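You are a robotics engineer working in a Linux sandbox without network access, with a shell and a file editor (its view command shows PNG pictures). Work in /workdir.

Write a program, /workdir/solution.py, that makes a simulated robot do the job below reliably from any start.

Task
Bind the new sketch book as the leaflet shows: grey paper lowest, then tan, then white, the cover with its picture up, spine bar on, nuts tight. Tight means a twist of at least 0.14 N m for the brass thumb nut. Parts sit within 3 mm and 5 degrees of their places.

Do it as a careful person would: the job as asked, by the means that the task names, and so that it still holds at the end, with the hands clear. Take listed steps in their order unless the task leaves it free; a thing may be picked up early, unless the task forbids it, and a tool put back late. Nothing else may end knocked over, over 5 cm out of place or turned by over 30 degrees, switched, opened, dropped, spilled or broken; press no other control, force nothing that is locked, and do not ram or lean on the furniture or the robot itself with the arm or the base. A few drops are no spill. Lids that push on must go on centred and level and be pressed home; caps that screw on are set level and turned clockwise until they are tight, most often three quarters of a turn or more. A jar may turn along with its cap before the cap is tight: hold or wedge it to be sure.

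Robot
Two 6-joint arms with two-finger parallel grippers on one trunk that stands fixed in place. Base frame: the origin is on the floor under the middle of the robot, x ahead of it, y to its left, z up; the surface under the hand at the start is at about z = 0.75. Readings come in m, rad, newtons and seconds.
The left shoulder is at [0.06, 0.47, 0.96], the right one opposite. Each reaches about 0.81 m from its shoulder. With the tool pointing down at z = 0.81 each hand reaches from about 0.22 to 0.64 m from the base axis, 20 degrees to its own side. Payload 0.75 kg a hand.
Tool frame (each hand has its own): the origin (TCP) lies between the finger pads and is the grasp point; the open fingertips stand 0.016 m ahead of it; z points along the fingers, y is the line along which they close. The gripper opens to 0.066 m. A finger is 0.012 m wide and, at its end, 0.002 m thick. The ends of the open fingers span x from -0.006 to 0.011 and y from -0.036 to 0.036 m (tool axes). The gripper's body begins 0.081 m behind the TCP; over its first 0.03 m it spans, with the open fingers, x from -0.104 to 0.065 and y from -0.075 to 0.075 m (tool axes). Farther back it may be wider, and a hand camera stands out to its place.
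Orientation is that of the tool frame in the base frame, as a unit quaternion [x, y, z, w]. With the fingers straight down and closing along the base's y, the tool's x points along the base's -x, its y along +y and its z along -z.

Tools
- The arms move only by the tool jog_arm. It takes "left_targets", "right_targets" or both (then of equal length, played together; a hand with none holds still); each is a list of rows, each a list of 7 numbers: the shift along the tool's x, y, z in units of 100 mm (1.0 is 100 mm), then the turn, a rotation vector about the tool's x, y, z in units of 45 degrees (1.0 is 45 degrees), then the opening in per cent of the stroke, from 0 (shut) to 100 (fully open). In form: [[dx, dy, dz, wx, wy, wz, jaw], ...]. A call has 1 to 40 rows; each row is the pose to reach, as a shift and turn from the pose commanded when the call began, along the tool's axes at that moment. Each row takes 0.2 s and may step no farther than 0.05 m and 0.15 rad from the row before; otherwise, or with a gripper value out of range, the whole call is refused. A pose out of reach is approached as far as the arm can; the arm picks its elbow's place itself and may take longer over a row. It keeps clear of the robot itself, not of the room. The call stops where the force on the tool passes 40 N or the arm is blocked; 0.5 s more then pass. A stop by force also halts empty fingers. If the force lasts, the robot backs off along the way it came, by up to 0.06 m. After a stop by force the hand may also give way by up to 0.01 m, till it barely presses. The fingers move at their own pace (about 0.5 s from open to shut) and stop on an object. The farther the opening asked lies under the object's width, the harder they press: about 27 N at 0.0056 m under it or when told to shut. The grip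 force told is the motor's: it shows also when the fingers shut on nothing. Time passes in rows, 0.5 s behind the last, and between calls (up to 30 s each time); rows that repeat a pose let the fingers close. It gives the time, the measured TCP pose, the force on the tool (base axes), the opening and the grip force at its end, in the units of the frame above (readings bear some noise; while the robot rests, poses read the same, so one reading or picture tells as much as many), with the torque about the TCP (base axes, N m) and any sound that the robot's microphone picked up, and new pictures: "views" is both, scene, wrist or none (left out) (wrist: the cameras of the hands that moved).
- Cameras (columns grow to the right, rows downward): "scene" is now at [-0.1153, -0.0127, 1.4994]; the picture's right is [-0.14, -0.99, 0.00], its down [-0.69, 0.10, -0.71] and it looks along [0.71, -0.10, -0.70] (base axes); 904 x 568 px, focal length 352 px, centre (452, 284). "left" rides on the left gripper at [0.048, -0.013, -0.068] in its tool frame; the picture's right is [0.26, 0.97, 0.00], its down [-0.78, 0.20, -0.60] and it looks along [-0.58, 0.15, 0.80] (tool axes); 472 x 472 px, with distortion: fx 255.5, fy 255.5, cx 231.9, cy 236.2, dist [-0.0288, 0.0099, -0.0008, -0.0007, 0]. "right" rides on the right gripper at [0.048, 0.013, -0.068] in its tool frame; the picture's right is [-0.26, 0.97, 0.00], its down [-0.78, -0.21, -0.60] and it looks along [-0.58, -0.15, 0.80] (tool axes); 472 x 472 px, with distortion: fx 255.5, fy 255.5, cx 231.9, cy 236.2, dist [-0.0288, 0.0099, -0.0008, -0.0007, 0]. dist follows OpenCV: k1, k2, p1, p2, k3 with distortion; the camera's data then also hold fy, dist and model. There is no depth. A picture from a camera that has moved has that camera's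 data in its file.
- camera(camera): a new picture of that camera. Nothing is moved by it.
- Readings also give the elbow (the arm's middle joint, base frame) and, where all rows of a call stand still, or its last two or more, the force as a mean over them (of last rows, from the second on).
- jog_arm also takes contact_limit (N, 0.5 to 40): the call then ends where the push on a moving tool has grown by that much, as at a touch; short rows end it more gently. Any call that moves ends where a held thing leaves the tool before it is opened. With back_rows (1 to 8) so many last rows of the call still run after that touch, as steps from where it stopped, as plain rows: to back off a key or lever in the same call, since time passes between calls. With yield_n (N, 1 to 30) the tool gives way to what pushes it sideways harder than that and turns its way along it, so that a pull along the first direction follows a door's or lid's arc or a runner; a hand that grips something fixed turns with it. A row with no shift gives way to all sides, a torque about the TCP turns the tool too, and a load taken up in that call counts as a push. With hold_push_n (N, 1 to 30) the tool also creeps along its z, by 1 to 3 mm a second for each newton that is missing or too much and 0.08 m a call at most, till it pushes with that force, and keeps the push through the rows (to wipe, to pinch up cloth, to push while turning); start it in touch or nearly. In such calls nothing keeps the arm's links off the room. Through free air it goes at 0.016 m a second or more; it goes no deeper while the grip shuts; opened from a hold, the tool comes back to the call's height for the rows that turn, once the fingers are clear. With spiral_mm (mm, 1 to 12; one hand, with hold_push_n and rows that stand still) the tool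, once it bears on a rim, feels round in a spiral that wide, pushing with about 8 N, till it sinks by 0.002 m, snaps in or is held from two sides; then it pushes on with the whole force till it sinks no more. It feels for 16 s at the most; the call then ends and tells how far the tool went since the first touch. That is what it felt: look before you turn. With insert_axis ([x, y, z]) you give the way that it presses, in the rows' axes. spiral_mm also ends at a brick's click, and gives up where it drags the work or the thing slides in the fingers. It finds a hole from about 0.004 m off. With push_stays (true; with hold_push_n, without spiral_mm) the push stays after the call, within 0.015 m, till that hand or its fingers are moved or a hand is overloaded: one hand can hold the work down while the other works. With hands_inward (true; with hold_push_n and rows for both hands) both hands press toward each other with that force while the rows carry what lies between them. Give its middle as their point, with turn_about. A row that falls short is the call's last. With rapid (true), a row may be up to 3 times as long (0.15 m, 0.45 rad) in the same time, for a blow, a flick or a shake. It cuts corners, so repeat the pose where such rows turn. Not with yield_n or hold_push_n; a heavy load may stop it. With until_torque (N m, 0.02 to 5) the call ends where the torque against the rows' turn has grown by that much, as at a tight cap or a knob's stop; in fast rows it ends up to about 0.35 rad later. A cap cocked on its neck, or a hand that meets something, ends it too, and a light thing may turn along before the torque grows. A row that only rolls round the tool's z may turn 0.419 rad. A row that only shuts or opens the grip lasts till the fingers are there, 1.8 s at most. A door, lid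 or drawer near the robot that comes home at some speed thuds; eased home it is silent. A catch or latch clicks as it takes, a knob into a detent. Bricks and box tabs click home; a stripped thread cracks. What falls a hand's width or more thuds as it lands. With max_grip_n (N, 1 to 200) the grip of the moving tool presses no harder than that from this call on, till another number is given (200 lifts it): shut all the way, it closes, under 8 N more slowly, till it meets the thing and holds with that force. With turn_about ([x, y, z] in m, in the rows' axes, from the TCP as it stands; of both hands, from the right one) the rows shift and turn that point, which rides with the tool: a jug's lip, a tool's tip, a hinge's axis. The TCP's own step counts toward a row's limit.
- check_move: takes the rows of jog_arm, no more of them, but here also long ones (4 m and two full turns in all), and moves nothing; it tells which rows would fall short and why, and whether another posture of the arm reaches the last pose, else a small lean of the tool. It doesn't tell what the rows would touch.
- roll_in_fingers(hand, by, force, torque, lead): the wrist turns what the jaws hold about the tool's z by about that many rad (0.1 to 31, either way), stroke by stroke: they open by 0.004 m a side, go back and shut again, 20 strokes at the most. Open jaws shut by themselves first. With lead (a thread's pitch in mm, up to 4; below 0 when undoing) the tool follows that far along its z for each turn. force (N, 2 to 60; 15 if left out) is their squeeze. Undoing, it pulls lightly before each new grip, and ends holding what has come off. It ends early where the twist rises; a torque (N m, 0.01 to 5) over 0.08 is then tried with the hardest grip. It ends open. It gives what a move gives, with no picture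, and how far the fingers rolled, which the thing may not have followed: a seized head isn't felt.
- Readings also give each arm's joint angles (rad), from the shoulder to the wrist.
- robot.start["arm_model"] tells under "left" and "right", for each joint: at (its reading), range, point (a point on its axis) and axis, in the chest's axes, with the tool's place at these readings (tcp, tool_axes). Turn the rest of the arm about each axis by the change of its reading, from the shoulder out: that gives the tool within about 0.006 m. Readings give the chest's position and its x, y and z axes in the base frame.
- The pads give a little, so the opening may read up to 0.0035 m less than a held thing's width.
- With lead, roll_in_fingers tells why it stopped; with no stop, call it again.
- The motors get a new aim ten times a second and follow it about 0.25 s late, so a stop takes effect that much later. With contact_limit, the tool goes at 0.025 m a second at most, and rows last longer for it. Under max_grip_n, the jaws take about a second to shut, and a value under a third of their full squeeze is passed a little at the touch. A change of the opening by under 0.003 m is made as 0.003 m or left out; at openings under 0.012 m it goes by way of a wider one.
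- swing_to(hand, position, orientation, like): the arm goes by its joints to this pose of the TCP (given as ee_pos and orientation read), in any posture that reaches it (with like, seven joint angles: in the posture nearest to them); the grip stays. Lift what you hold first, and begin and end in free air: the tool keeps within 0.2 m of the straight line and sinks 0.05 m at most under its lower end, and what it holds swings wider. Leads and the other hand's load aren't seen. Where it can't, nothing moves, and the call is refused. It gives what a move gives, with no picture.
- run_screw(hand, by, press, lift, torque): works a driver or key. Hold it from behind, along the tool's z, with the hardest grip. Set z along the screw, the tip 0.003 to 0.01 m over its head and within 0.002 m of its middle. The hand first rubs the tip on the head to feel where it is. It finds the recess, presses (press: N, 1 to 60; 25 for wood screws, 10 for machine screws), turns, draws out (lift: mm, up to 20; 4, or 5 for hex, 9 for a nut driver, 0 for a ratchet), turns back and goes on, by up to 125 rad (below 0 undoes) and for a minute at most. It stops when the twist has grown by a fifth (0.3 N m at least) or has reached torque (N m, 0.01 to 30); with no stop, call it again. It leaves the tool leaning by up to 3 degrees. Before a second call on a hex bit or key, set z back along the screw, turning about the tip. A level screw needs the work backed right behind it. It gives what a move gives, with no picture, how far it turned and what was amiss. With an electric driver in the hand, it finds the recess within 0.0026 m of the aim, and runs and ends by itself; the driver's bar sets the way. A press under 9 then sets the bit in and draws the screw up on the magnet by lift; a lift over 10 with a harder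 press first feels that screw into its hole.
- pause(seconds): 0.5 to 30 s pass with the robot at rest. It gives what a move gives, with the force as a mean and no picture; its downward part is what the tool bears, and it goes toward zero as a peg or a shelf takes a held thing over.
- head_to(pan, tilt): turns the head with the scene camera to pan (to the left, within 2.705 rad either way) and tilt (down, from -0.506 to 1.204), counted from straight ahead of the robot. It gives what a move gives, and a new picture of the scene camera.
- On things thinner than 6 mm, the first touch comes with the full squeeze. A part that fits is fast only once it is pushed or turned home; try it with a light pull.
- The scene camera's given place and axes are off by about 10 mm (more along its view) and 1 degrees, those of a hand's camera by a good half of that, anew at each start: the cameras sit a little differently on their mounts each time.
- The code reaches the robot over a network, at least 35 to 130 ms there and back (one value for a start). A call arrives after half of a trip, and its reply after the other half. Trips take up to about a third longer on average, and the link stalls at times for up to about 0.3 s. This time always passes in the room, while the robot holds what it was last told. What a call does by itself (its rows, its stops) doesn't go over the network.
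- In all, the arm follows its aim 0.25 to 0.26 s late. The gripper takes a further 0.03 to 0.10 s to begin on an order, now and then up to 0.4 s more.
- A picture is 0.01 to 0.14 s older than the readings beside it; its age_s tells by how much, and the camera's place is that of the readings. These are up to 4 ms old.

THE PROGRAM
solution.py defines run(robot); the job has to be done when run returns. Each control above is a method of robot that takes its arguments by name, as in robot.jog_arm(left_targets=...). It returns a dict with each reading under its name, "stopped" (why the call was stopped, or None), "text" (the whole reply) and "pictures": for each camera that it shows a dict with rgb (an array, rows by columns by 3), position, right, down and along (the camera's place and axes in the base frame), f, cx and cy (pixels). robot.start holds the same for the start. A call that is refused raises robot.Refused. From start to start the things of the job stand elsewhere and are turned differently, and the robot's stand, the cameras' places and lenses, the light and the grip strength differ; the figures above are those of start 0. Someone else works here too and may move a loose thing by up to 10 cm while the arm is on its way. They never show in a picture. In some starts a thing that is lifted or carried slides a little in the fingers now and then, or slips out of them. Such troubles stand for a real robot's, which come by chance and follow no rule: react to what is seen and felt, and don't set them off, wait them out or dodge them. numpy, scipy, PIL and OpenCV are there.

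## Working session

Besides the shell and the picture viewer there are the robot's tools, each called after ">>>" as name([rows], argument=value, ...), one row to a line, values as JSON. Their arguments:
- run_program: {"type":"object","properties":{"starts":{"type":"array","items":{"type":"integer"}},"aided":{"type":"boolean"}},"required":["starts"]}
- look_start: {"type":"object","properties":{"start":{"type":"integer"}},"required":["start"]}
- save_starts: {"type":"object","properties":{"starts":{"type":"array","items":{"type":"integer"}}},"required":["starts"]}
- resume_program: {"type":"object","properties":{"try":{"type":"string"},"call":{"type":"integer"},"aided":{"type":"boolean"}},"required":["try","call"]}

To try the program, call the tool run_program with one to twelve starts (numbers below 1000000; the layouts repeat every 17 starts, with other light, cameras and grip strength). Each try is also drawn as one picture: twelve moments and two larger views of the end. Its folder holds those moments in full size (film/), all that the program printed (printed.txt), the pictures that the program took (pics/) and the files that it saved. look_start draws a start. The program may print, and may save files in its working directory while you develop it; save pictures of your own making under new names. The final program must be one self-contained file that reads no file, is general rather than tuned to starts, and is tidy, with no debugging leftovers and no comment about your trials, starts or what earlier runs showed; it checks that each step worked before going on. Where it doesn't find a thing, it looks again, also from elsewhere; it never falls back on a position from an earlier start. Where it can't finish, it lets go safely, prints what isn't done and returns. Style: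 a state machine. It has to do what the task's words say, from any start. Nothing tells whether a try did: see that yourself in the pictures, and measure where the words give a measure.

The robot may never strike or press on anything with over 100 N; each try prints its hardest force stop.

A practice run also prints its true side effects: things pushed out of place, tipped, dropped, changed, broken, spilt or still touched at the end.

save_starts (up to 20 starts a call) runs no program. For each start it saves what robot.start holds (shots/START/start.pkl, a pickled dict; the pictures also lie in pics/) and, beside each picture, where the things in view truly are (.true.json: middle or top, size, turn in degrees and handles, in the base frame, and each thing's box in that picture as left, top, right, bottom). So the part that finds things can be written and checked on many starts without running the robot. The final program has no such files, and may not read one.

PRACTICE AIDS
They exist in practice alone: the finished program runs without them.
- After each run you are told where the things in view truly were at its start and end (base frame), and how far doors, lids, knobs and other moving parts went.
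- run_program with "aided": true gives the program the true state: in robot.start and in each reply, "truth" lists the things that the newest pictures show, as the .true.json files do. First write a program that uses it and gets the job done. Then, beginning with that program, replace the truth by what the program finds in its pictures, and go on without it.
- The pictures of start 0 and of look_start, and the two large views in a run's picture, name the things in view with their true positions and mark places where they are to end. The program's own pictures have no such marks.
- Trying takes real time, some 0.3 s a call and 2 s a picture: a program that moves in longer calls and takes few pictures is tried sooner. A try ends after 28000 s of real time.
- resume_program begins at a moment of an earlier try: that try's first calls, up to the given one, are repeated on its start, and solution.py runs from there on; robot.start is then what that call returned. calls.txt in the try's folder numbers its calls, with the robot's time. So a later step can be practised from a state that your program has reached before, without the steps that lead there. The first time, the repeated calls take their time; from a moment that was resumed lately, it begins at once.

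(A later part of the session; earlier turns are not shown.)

>>> run_program(starts=[53,49,35], aided=true)

```text
start 53: the program ran to its end; ended at 828 s after 623 calls; force stops 0; side effects: none; picture: runs/051_start53/film.png
truly, at the start (base frame, m): back cover with posts middle [0.525, 0.005, 0.804], turned -90.0 degrees; grey paper block middle [0.515, -0.245, 0.86], turned 165.0 degrees; tan paper block middle [0.515, -0.335, 0.86], turned 140.0 degrees; white paper block middle [0.515, -0.2, 0.86], turned 149.0 degrees; front cover with daisies middle [0.515, -0.288, 0.863], turned 90.0 degrees; spine bar middle [0.515, 0.18, 0.776], turned -90.0 degrees; brass thumb nut middle [0.56, 0.351, 0.756], turned 87.0 degrees; brass thumb nut middle [0.664, 0.227, 0.769], turned 48.0 degrees; brass thumb nut middle [0.408, 0.152, 0.769], turned 110.0 degrees; daisy card set middle [0.64, -0.707, 0.759], turned -93.0 degrees; binding drawing board middle [0.615, -0.03, 0.773], turned -90.0 degrees
truly, at the end (base frame, m): back cover with posts middle [0.517, 0.014, 0.804], turned -90.0 degrees; grey paper block middle [0.518, 0.015, 0.792], turned -90.0 degrees; tan paper block middle [0.518, 0.015, 0.797], turned -90.0 degrees; white paper block middle [0.518, 0.015, 0.802], turned -90.0 degrees; front cover with daisies middle [0.518, 0.013, 0.806], turned -90.0 degrees; spine bar middle [0.516, 0.096, 0.811], turned -90.0 degrees; brass thumb nut middle [0.49, 0.155, 0.771], turned 113.0 degrees; brass thumb nut middle [0.525, 0.089, 0.823], turned 164.0 degrees; brass thumb nut middle [0.564, 0.095, 0.825], turned -82.0 degrees; binding drawing board middle [0.608, -0.021, 0.773], turned -90.0 degrees; leaflet middle [0.764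, -0.021, 0.895], turned -90.0 degrees; daisy card set middle [0.64, -0.707, 0.759], turned -93.0 degrees; red paint tin middle [0.74, -0.707, 0.76], turned -87.0 degrees
carry_nut: the left arm was stopped: stopped in row 6 (left hand): the held thing left the tool; the commanded pose is now the measured one
seat_nut: the nut doesn't go onto its post
right_nut: the hand has no room to set a nut down
right_nut: the hand has no room to set a nut down
right_nut: the hand has no room to set a nut down
right_nut: the hand has no room to set a nut down
right_nut: the hand has no room to set a nut down
right_nut: the hand has no room to set a nut down
right_nut: the hand has no room to set a nut down
right_nut: the hand has no room to set a nut down
right_nut: the hand has no room to set a nut down
right_nut: the hand has no room to set a nut down
right_nut: the hand has no room to set a nut down
right_nut: the hand has no room to set a nut down
right_nut: the hand has no room to set a nut down
right_nut: the hand has no room to set a nut down
right_nut: the hand has no room to set a nut down
right_nut: the hand has no room to set a nut down
right_nut: the hand has no room to set a nut down
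right_nut: the hand has no room to set a nut down
right_nut: the hand has no room to set a nut down
right_nut: the hand has no room to set a nut down
right_nut: the hand has no room to set a nut down
right_nut: the hand has no room to set a nut down
right_nut: the hand has no room to set a nut down
right_nut: the hand has no room to set a nut down
Not done: 2 of the nuts aren't tight.

start 49: the program ran to its end; ended at 2036 s after 1486 calls; force stops 0; side effects: none; picture: runs/051_start49/film.png
truly, at the start (base frame, m): back cover with posts middle [0.425, -0.095, 0.804], turned -90.0 degrees; grey paper block middle [0.415, -0.345, 0.86], turned 161.0 degrees; tan paper block middle [0.415, -0.435, 0.86], turned 139.0 degrees; white paper block middle [0.415, -0.3, 0.86], turned 147.0 degrees; front cover with daisies middle [0.415, -0.388, 0.863], turned 90.0 degrees; spine bar middle [0.415, 0.08, 0.776], turned -90.0 degrees; brass thumb nut middle [0.399, 0.193, 0.769], turned -132.0 degrees; brass thumb nut middle [0.548, 0.192, 0.769], turned -8.0 degrees; brass thumb nut middle [0.271, 0.026, 0.769], turned 164.0 degrees; binding drawing board middle [0.515, -0.13, 0.773], turned -90.0 degrees; leaflet middle [0.672, -0.13, 0.895], turned -90.0 degrees
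truly, at the end (base frame, m): grey paper block middle [0.399, -0.062, 0.792], turned -90.0 degrees; tan paper block middle [0.4, -0.062, 0.797], turned -90.0 degrees; white paper block middle [0.4, -0.062, 0.802], turned -90.0 degrees; front cover with daisies middle [0.4, -0.064, 0.806], turned -90.0 degrees; spine bar middle [0.399, 0.016, 0.811], turned -90.0 degrees; brass thumb nut middle [0.353, 0.017, 0.825], turned 130.0 degrees; brass thumb nut middle [0.447, 0.017, 0.825], turned 175.0 degrees; brass thumb nut middle [0.4, 0.017, 0.825], turned 86.0 degrees; binding drawing board middle [0.492, -0.099, 0.773], turned -90.0 degrees; leaflet middle [0.649, -0.099, 0.895], turned -90.0 degrees
turn_nut: the nut isn't seen on its post
turn_nut: the nut isn't seen on its post
seat_nut: the left hand can't reach [0.043 0.083 0.086]
seat_nut: the left hand can't reach [0.044 0.081 0.082]
turn_nut: the nut isn't seen on its post
turn_nut: the nut isn't seen on its post
study_nut: it isn't plain how a nut lies
study_nut: it isn't plain how a nut lies
seat_nut: the nut isn't seen in the fingers
turn_nut: the nut isn't seen on its post
turn_nut: the nut isn't seen on its post
take_nut: the nut isn't between the fingers
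study_nut: a nut isn't where it was seen
turn_nut: the nut isn't seen on its post
turn_nut: the nut isn't seen on its post
turn_nut: the nut isn't seen on its post

start 35: the program crashed; ended at 685 s after 588 calls; force stops 0; side effects: sb nut2 is still touched; picture: runs/051_start35/film.png
truly, at the start (base frame, m): back cover with posts middle [0.425, -0.045, 0.804], turned -90.0 degrees; grey paper block middle [0.415, -0.295, 0.86], turned 161.0 degrees; tan paper block middle [0.415, -0.385, 0.86], turned 140.0 degrees; white paper block middle [0.415, -0.25, 0.86], turned 147.0 degrees; front cover with daisies middle [0.415, -0.338, 0.863], turned 90.0 degrees; spine bar middle [0.415, 0.13, 0.776], turned -90.0 degrees; brass thumb nut middle [0.387, 0.229, 0.769], turned -152.0 degrees; brass thumb nut middle [0.283, 0.224, 0.769], turned 30.0 degrees; brass thumb nut middle [0.513, 0.096, 0.769], turned -126.0 degrees; binding drawing board middle [0.515, -0.08, 0.773], turned -90.0 degrees; leaflet middle [0.672, -0.08, 0.895], turned -90.0 degrees
truly, at the end (base frame, m): 
turn_nut: the nut isn't seen on its post
Traceback (most recent call last):
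  File "solution.py", line 2009, in run
    try: job.run()
         ~~~~~~~^^
  File "solution.py", line 1225, in run
    state = state()
  File "solution.py", line 1991, in turn_nut
    z=hand.tool[2,3]; hand.move(shifted(z=0.005)@hand.tool); gap=self.truth_gap()
                                                                 ~~~~~~~~~~~~~~^^
  File "solution.py", line 1979, in truth_gap
    z=max(x['centre'][2] for x in t if x['name'][:4]=='bras'); bar=[x['centre'][2] for x in t if x['name'][:4]=='spin']
ValueError: max() iterable argument is empty
```

```bash
cd /workdir; for s in 53 49 35; do echo "## $s"; grep "PULL\|STILL\|TROUBLE" runs/051_start$s/log.txt | grep -v "no room" | cut -c1-90 | sed 's/ [0-9]*s\]/]/' | tr '\n' '|' ; echo; done
```

```text
## 53
[179] PULL 0.047 lean 15 rose 2.7 (15, 1)|[213] PULL 0.047 lean 16 rose 3.8 (15, 2)|[251] PULL 0.047 lean 16 rose 7.0 (17, 2)|[284] PULL 0.047 lean 16 rose 1.4 (15, 1)|[324] PULL 0.047 lean 16 rose 5.1 (15, 2)|[354] PULL 0.047 lean 16 rose 1.7 (15, 1)|[470] TROUBLE the left arm was stopped: stopped in row 6 (left hand): the held thing |[528] PULL 0.0 lean 6 rose 5.3 (15, 2)|[568] PULL 0.0 lean 5 rose 3.5 (14, 1)|[619] TROUBLE the nut doesn't go onto its post|
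## 49
[204] TROUBLE the nut isn't seen on its post|[272] TROUBLE the nut isn't seen on its post|[350] PULL 0.047 lean 16 rose 4.6 (15, 1)|[399] PULL 0.047 lean 14 rose 3.9 (17, 2)|[442] PULL 0.047 lean 14 rose 4.6 (15, 2)|[456] TROUBLE the left hand can't reach [0.043 0.083 0.086]|[499] PULL 0.047 lean 13 rose 2.5 (15, 1)|[513] TROUBLE the left hand can't reach [0.044 0.081 0.082]|[624] TROUBLE the nut isn't seen on its post|[706] PULL 0.0 lean 5 rose 3.5 (15, 1)|[753] PULL 0.0 lean 4 rose 1.2 (14, 0)|[815] PULL 0.0 lean 2 rose 6.2 (14, 2)|[847] PULL 0.0 lean 4 rose 10.2 (15, 4)|[852] TROUBLE the nut isn't seen on its post|[867] PULL 0.0 lean 3 rose 4.1 (15, 2)|[879] STILL ON (15, 3)|[912] TROUBLE it isn't plain how a nut lies|[932] TROUBLE it isn't plain how a nut lies|[978] TROUBLE the nut isn't seen in the fingers|[1024] PULL -0.047 lean 0 rose 1.7 (15, 0)|[1047] TROUBLE the nut isn't seen on its post|[1147] TROUBLE the nut isn't seen on its post|[1181] TROUBLE the nut isn't between the fingers|[1193] TROUBLE a nut isn't where it was seen|[1284] TROUBLE the nut isn't seen on its post|[1385] TROUBLE the nut isn't seen on its post|[1435] TROUBLE the nut isn't seen on its post|
## 35
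[188] PULL 0.047 lean 5 rose 7.5 (16, 3)|[226] PULL 0.047 lean 5 rose 0.8 (15, 0)|[263] PULL 0.047 lean 5 rose 7.0 (18, 3)|[308] PULL 0.047 lean 5 rose 2.9 (16, 2)|[356] PULL 0.047 lean 6 rose 15.2 (16, 5)|[416] PULL 0.047 lean 6 rose 7.7 (18, 4)|[502] TROUBLE the nut isn't seen on its post|[553] PULL 0.0 lean 0 rose 5.6 (15, 2)|
```

```bash
cd /workdir && f=runs/051_start49/log.txt; n=$(grep -n "PULL" $f | head -1 | cut -d: -f1); sed -n "$((n-30)),$((n+150))p" $f | grep -v "^    fit\|slid\|==" | sed 's/back\[[^b]*y[-0-9.]* t[0-9]*//; s/bras\[[0-9.]*, [-0-9.]*, 0.7[0-9]*\] y[-0-9.]* t[0-9]*//g' | cut -c1-150 | head -90
```

```text
[335 459s]      truth   bras[0.473, -0.017, 0.845] y-158.0 t1 
[335 459s] posts [-0.4 -3.9 0.0 | 0.0 0.0 -0.4] 0.63
[337 460s]      truth   bras[0.473, -0.019, 0.834] y-158.0 t0 
[337 460s] nut-post [-0.5  0.3  8.3] aim 8.0 [-0.9, 0.9, 1.6] across 5.2 along -6.5
[339 462s]      truth   bras[0.472, -0.018, 0.826] y-162.0 t0 
[339 462s] nut-post [-1.5  0.3  0.9] aim -2.0 [4.3, -4.6, 11.1] across 0.7 along -1.6
[344 467s]      truth   bras[0.472, -0.019, 0.826] y-162.0 t0 
[344 467s] book [-0.4 -2.8 0.0 | 0.0 0.0 -0.4] 0.72
[344 467s]   post [0.3 -1.8 0.9 | -0.0 0.0 -0.0] 0.58 0.283
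[344 467s] nut on post [47.3 76.3 64.3] 0
[345 468s]    low tip [-0.4  0.  63.6] lean 15.0 j6 -2.70 w 29.9 0.0 F [9.9, -12.1, -1.2] Tz 0.01
[347 470s]    shut tip [ 0.5  0.4 63.3] lean 15.3 j6 -2.71 w 20.1 15.7 F [8.4, -11.5, 9.3] Tz -0.04
[348 472s]    turned 2.0 firm 0 height 64 tip [ 2.9  1.4 64.3] lean 15.5 j6 -0.72 w 19.6 14.3 F [4.8, -5.4, 3.1] Tz 0.02
[350 473s]      truth   bras[0.47, -0.015, 0.828] y102.0 t1 
[350 473s] PULL 0.047 lean 16 rose 4.6 (15, 1)
[356 481s]      truth   bras[0.47, -0.014, 0.826] y102.0 t0 
[356 481s] book [-0.4 -2.8 0.0 | 0.0 0.0 -0.4] 0.29
[356 481s]   post [-2.0 1.4 2.6 | -0.0 -0.0 -0.0] 0.55 0.26
[356 481s] nut on post [44.3 79.1 63.3] 0
[357 482s]    low tip [-3.9  2.6 62.3] lean 14.3 j6 2.90 w 29.6 0.0 F [10.3, -12.3, -0.8] Tz -0.01
[360 486s]    shut tip [-3.1  1.2 62.4] lean 14.5 j6 2.92 w 19.7 33.0 F [3.1, -5.1, 4.6] Tz -0.09
[364 490s]      truth   bras[0.47, -0.012, 0.834] y-73.0 t2 
[367 492s]      truth   bras[0.469, -0.009, 0.848] y-73.0 t2 
[367 492s] posts [-1.7 -0.3 0.0 | 0.0 0.0 -0.4] 0.4
[369 494s]      truth   bras[0.473, -0.014, 0.829] y-72.0 t3 
[369 494s] nut-post [1.5 0.6 7.5] aim 8.0 [-9.8, 10.9, -1.1] across 5.7 along -5.1
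[371 496s]      truth   bras[0.471, -0.015, 0.83] y-72.0 t3 
[371 496s] nut-post [ 0.  -1.   8.5] aim 8.0 [10.8, -11.8, -0.6] across 6.0 along -6.2
[373 497s]      truth   bras[0.472, -0.016, 0.829] y-72.0 t2 
[373 497s] nut-post [ 0.3 -2.2  6.6] aim -2.0 [9.8, -11.2, 3.2] across 5.6 along -4.0
[375 499s]      truth   bras[0.471, -0.015, 0.829] y-73.0 t3 
[375 499s] nut-post [-0.1 -0.5  7.4] aim 8.0 [-4.2, 4.1, 1.6] across 5.0 along -5.5
[377 500s]      truth   bras[0.472, -0.016, 0.828] y-72.0 t12 
[377 500s] nut-post [-0.4 -0.7  6.9] aim -2.0 [7.5, -7.8, 13.3] across 4.6 along -5.2
[379 503s]      truth   bras[0.474, -0.017, 0.829] y-72.0 t1 
[379 503s] nut-post [ 1.1 -1.4  7.2] aim -2.0 [5.8, -6.8, 3.2] across 6.8 along -2.9
[381 504s]      truth   bras[0.472, -0.016, 0.829] y-72.0 t1 
[381 504s] nut-post [-1.1  0.1  7.4] aim 8.0 [-2.8, 3.0, -2.6] across 5.3 along -5.3
[383 506s]      truth   bras[0.474, -0.018, 0.828] y-71.0 t10 
[383 506s] nut-post [ 2.6 -3.4  4.8] aim -2.0 [-0.4, 0.5, 11.3] across 6.5 along 0.4
[385 508s]      truth   bras[0.47, -0.013, 0.826] y-65.0 t0 
[385 508s] nut-post [-1.3  1.3  1.3] aim 8.0 [6.3, -9.3, -2.2] across 0.4 along -2.3
[387 510s]      truth   bras[0.472, -0.014, 0.826] y-66.0 t0 
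[387 510s] nut-post [-0.6  0.1  1.2] aim -2.0 [-4.6, 4.8, 10.1] across 0.9 along -1.0
[392 516s]      truth   bras[0.472, -0.014, 0.826] y-66.0 t0 
[392 516s] book [-1.7 0.6 0.0 | -0.0 0.0 -0.4] 0.5
[392 516s]   post [1.7 -2.0 2.0 | -0.0 0.0 0.0] 0.55 0.279
[392 516s] nut on post [47.2 79.7 64.3] 0
[394 518s]    low tip [ 2.1 -0.8 60.2] lean 13.9 j6 -2.68 w 30.1 0.1 F [-9.7, 9.2, -0.2] Tz 0.03
[396 520s]    shut tip [ 1.3 -0.9 59.9] lean 13.5 j6 -2.68 w 19.9 16.5 F [-10.8, 12.3, 3.8] Tz 0.00
[397 522s]    turned 2.0 firm 0 height 64 tip [ 4.  -2.6 60.5] lean 14.4 j6 -0.69 w 19.6 14.0 F [0.3, -2.2, 2.1] Tz 0.08
[399 522s]      truth   bras[0.47, -0.012, 0.831] y-169.0 t2 
[399 522s] PULL 0.047 lean 14 rose 3.9 (17, 2)
[404 528s]      truth   bras[0.47, -0.012, 0.826] y-170.0 t0 
[404 528s] book [-1.7 2.2 0.0 | -0.0 0.0 -0.4] 0.3
[404 528s]   post [-1.1 -1.2 2.8 | -0.0 -0.0 -0.0] 0.6 0.263
[404 528s] nut on post [43.8 81.4 63.3] 0
[407 531s]    low tip [-3.8  0.1 60.6] lean 13.9 j6 2.88 w 30.4 0.1 F [-9.6, 10.3, -0.5] Tz -0.02
[408 532s]    shut tip [-3.9 -0.4 60.6] lean 13.9 j6 2.88 w 19.7 33.1 F [2.7, -5.3, 0.3] Tz -0.01
[412 537s]      truth   bras[0.466, -0.007, 0.831] y0.0 t5 
[415 539s]      truth   bras[0.465, -0.006, 0.847] y0.0 t5 
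[415 539s]    not placed
[415 539s] posts [-4.6 4.2 0.0 | 0.0 0.0 0.1] 0.42
[417 541s]      truth   bras[0.465, -0.008, 0.838] y0.0 t5 
[417 541s] nut-post [ 1.7 -3.8 14.2] aim 8.0 [9.3, -11.3, -0.3] across 12.4 along -8.1
[419 543s]      truth   bras[0.462, -0.003, 0.831] y0.0 t5 
[419 543s] nut-post [-1.2  3.8  5.2] aim 8.0 [10.7, -11.9, -1.5] across 2.9 along -5.8
[421 544s]      truth   bras[0.464, -0.007, 0.833] y0.0 t5 
[421 544s] nut-post [-1.4 -1.3  5.1] aim 8.0 [-8.9, 10.8, -0.9] across 3.5 along -4.2
[423 546s]      truth   bras[0.467, -0.006, 0.84] y1.0 t5 
[423 546s] nut-post [ 2.8  0.6 12.8] aim 8.0 [9.3, -11.1, -1.3] across 10.4 along -8.0
[425 547s]      truth   bras[0.464, -0.005, 0.831] y1.0 t4 
[425 547s] nut-post [-3.7  2.7  6. ] aim 8.0 [2.6, -2.8, 2.6] across 0.8 along -7.5
[427 548s]      truth   bras[0.467, -0.006, 0.832] y1.0 t5 
[427 548s] nut-post [-1.2  0.7  6.8] aim 8.0 [-9.9, 10.0, 0.0] across 3.5 along -6.0
[429 550s]      truth   bras[0.467, -0.009, 0.826] y-1.0 t0 
[429 550s] nut-post [-2.1 -0.7  0.5] aim -2.0 [1.0, -3.3, 9.4] across 1.9 along -1.3
[431 551s]      truth   bras[0.468, -0.009, 0.826] y-1.0 t0 
```

```bash
cd /workdir && ls && ls dev && wc -l src/*.py && diff -r src_old4 src | head -300
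```

```text
dev
pics
runs
shots
solution.py
src
src_old1
src_old2
src_old3
src_old4
start0
v
arm.py
base.py
board.py
build.py
clear.py
crop.py
draw.py
e1.py
e10.py
e11.py
e2.py
e3.py
e4.py
e5.py
e6.py
e7.py
e8.py
e9.py
ed.py
embed.py
final.py
final_v1.py
fing.pkl
fing.py
kin.py
lg.sh
lib.py
lint.py
mk.sh
mont.py
mv.py
n1.py
n10.py
n11.py
n12.py
n13.py
n14.py
n15.py
n16.py
n17.py
n18.py
n19.py
n2.py
n20.py
n21.py
n22.py
n23.py
n24.py
n3.py
n30.py
n31.py
n4.py
n5.py
n6.py
n7.py
n8.py
n9.py
pk.py
reg.py
res.sh
res1.pkl
res2.pkl
res3.pkl
rise.py
seats.py
seats2.py
show.py
st.py
strokes.py
sum.sh
t0.py
t1.py
t2.py
t3.py
t4.py
t5.py
t6.py
t7.py
t8.py
turns.py
vis0.py
w1.py
w2.py
w3.py
w4.py
x1.py
x10.py
x2.py
x3.py
x4.py
x5.py
x6.py
x7.py
x8.py
x9.py
yaw.py
z_debug.py
   99 src/a_geo.py
  290 src/c_vision.py
  125 src/d_model.py
  372 src/e_hand.py
  166 src/f_search.py
  116 src/g_bench.py
  745 src/h_job.py
 1913 total
diff -r src_old4/e_hand.py src/e_hand.py
354,355c354,355
<     def hold_height(self):
<         """Commands the shoulder to near the middle of its friction, so that the hand creeps neither up nor down."""
---
>     def lean_down(self, shoulder, elbow, rows=1):
>         """Sets the commands of two resting joints, in halves of their dead bands, so that the hand doesn't creep upwards."""
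357,358c357,358
<         command[1] = self.angles[1] + middle[1] + 0.45 * half[1]
<         self.play([command])
---
>         command[1:3] = (self.angles + middle)[1:3] + half[1:3] * [shoulder, elbow]
>         self.play([command] * rows)
diff -r src_old4/f_search.py src/f_search.py
157,158c157,158
< def nut_on_post(view, scenery, guess, doubt):
<     """The pose of an upright nut near a guess; None if none shows there."""
---
> def nut_on_post(view, scenery, guess, doubt, least):
>     """The pose of an upright nut near a guess; None if less than a share of it shows there."""
164c164
<     return fit.place if fit.share > 0.3 and brass > 0.12 else None
---
>     return fit.place if fit.share > least and brass > 0.12 and norm((fit.place - guess)[:2, 3]) < 0.006 else None
diff -r src_old4/g_bench.py src/g_bench.py
90,91c90,91
<         taken = np.array([self.on_post(x, 0)[:2, 3] for x in POST_X])
<         return [p for p in spot_nuts(view, self.scenery()) if norm(taken - p[:2], axis=1).min() > 0.011]
---
>         return [p for p in spot_nuts(view, self.scenery())
>                 if all(norm(p[:2] - self.on_post(x, 0)[:2, 3]) > (0.011 if x in self.heights else 0.005) for x in POST_X)]
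diff -r src_old4/h_job.py src/h_job.py
17a18
> STAY, PRESS = (0.5, 0.8), (1.15, 1.3)    # for Hand.lean_down
572c573
<         """Steers the nut onto the tip of its post."""
---
>         """Steers the nut onto the tip of its post. A picture tells less of its miss along the line of sight than across it."""
576c577
<         for _ in range(12):
---
>         for _ in range(18):
578,579c579,581
<             miss = (inv(self.on_post(self.post, ON_TIP_Z)) @ self.watch_held_nut()[1])[:3, 3]
<             say('nut-post', (miss * 1000).round(1), 'aim', aim * 1000, self.link.now['left_wrist_force'])
---
>             view, nut = self.watch_held_nut()
>             miss, sight = (nut - self.on_post(self.post, ON_TIP_Z))[:3, 3], unit((nut - view.pose)[:3, 3])
>             say('nut-post', (miss * 1000).round(1), 'aim', aim * 1000, self.link.now['left_wrist_force'], 'across %.1f along %.1f' % (norm(np.cross(miss, sight)) * 1000, miss @ sight * 1000))
581c583
<             if aim < 0 and miss[2] < 0.0009 + 0.0003 * presses and norm(miss[:2]) < 0.0017 + 0.0003 * presses:
---
>             if aim < 0 and math.hypot(norm(np.cross(miss, sight)), miss @ sight / 2) < min(0.0015 + 0.0001 * presses, 0.0022):
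585c587,588
<             aim = -0.002 if norm(miss[:2]) < (0.004 if miss[2] < 0.003 else 0.0015) else 0.008
---
>             stuck = aim < 0 and presses % 3 == 0
>             aim = -0.002 if not stuck and norm(miss[:2]) < (0.004 if miss[2] < 0.003 else 0.0015) else 0.008
600c603
<         seen = nut_on_post(view, self.scenery(), self.on_post(self.post, height), 0.0015)
---
>         seen = nut_on_post(view, self.scenery(), self.on_post(self.post, height), 0.0015, 0.3)
608c611,614
<         """Turns the open hand back to a roll and takes the nut again, so far inside the pads."""
---
>         """Turns the open hand back to a roll and takes the nut again, so far inside the pads.
> 
>         Until it is surely on the thread, the nut is pressed onto its post.
>         """
609a616
>         fresh = height > ON_TIP_Z - THREAD_PITCH
615c622
<         hand.lower(shifted(y=0.0007) @ T @ turned(Z, heading(inv(T) @ hand.tool)) @ shifted(-inside), 0.0015)
---
>         hand.lower(shifted(y=0.0007) @ T @ turned(Z, heading(inv(T) @ hand.tool)) @ shifted(-inside), 0.0011 if fresh else 0.0015)
617c624,625
<         hand.grip(NUT_WIDTH - squeeze, 2)
---
>         hand.opening = NUT_WIDTH - squeeze
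>         hand.lean_down(*STAY, rows=2)
620c628,630
<         if self.book[1, 3] < -BOOK_PLAY:
---
>         if fresh:
>             hand.lean_down(*PRESS)
>         elif self.book[1, 3] < -BOOK_PLAY:
621a632
>             hand.lean_down(*STAY)
623d633
<         hand.hold_height()
671c681
<             nut = nut_on_post(view, self.scenery(), self.on_post(x, (SEATED_Z + ON_TIP_Z) / 2), 0.0007)
---
>             nut = nut_on_post(view, self.scenery(), self.on_post(x, (SEATED_Z + ON_TIP_Z) / 2), 0.0007, 0.45)
```

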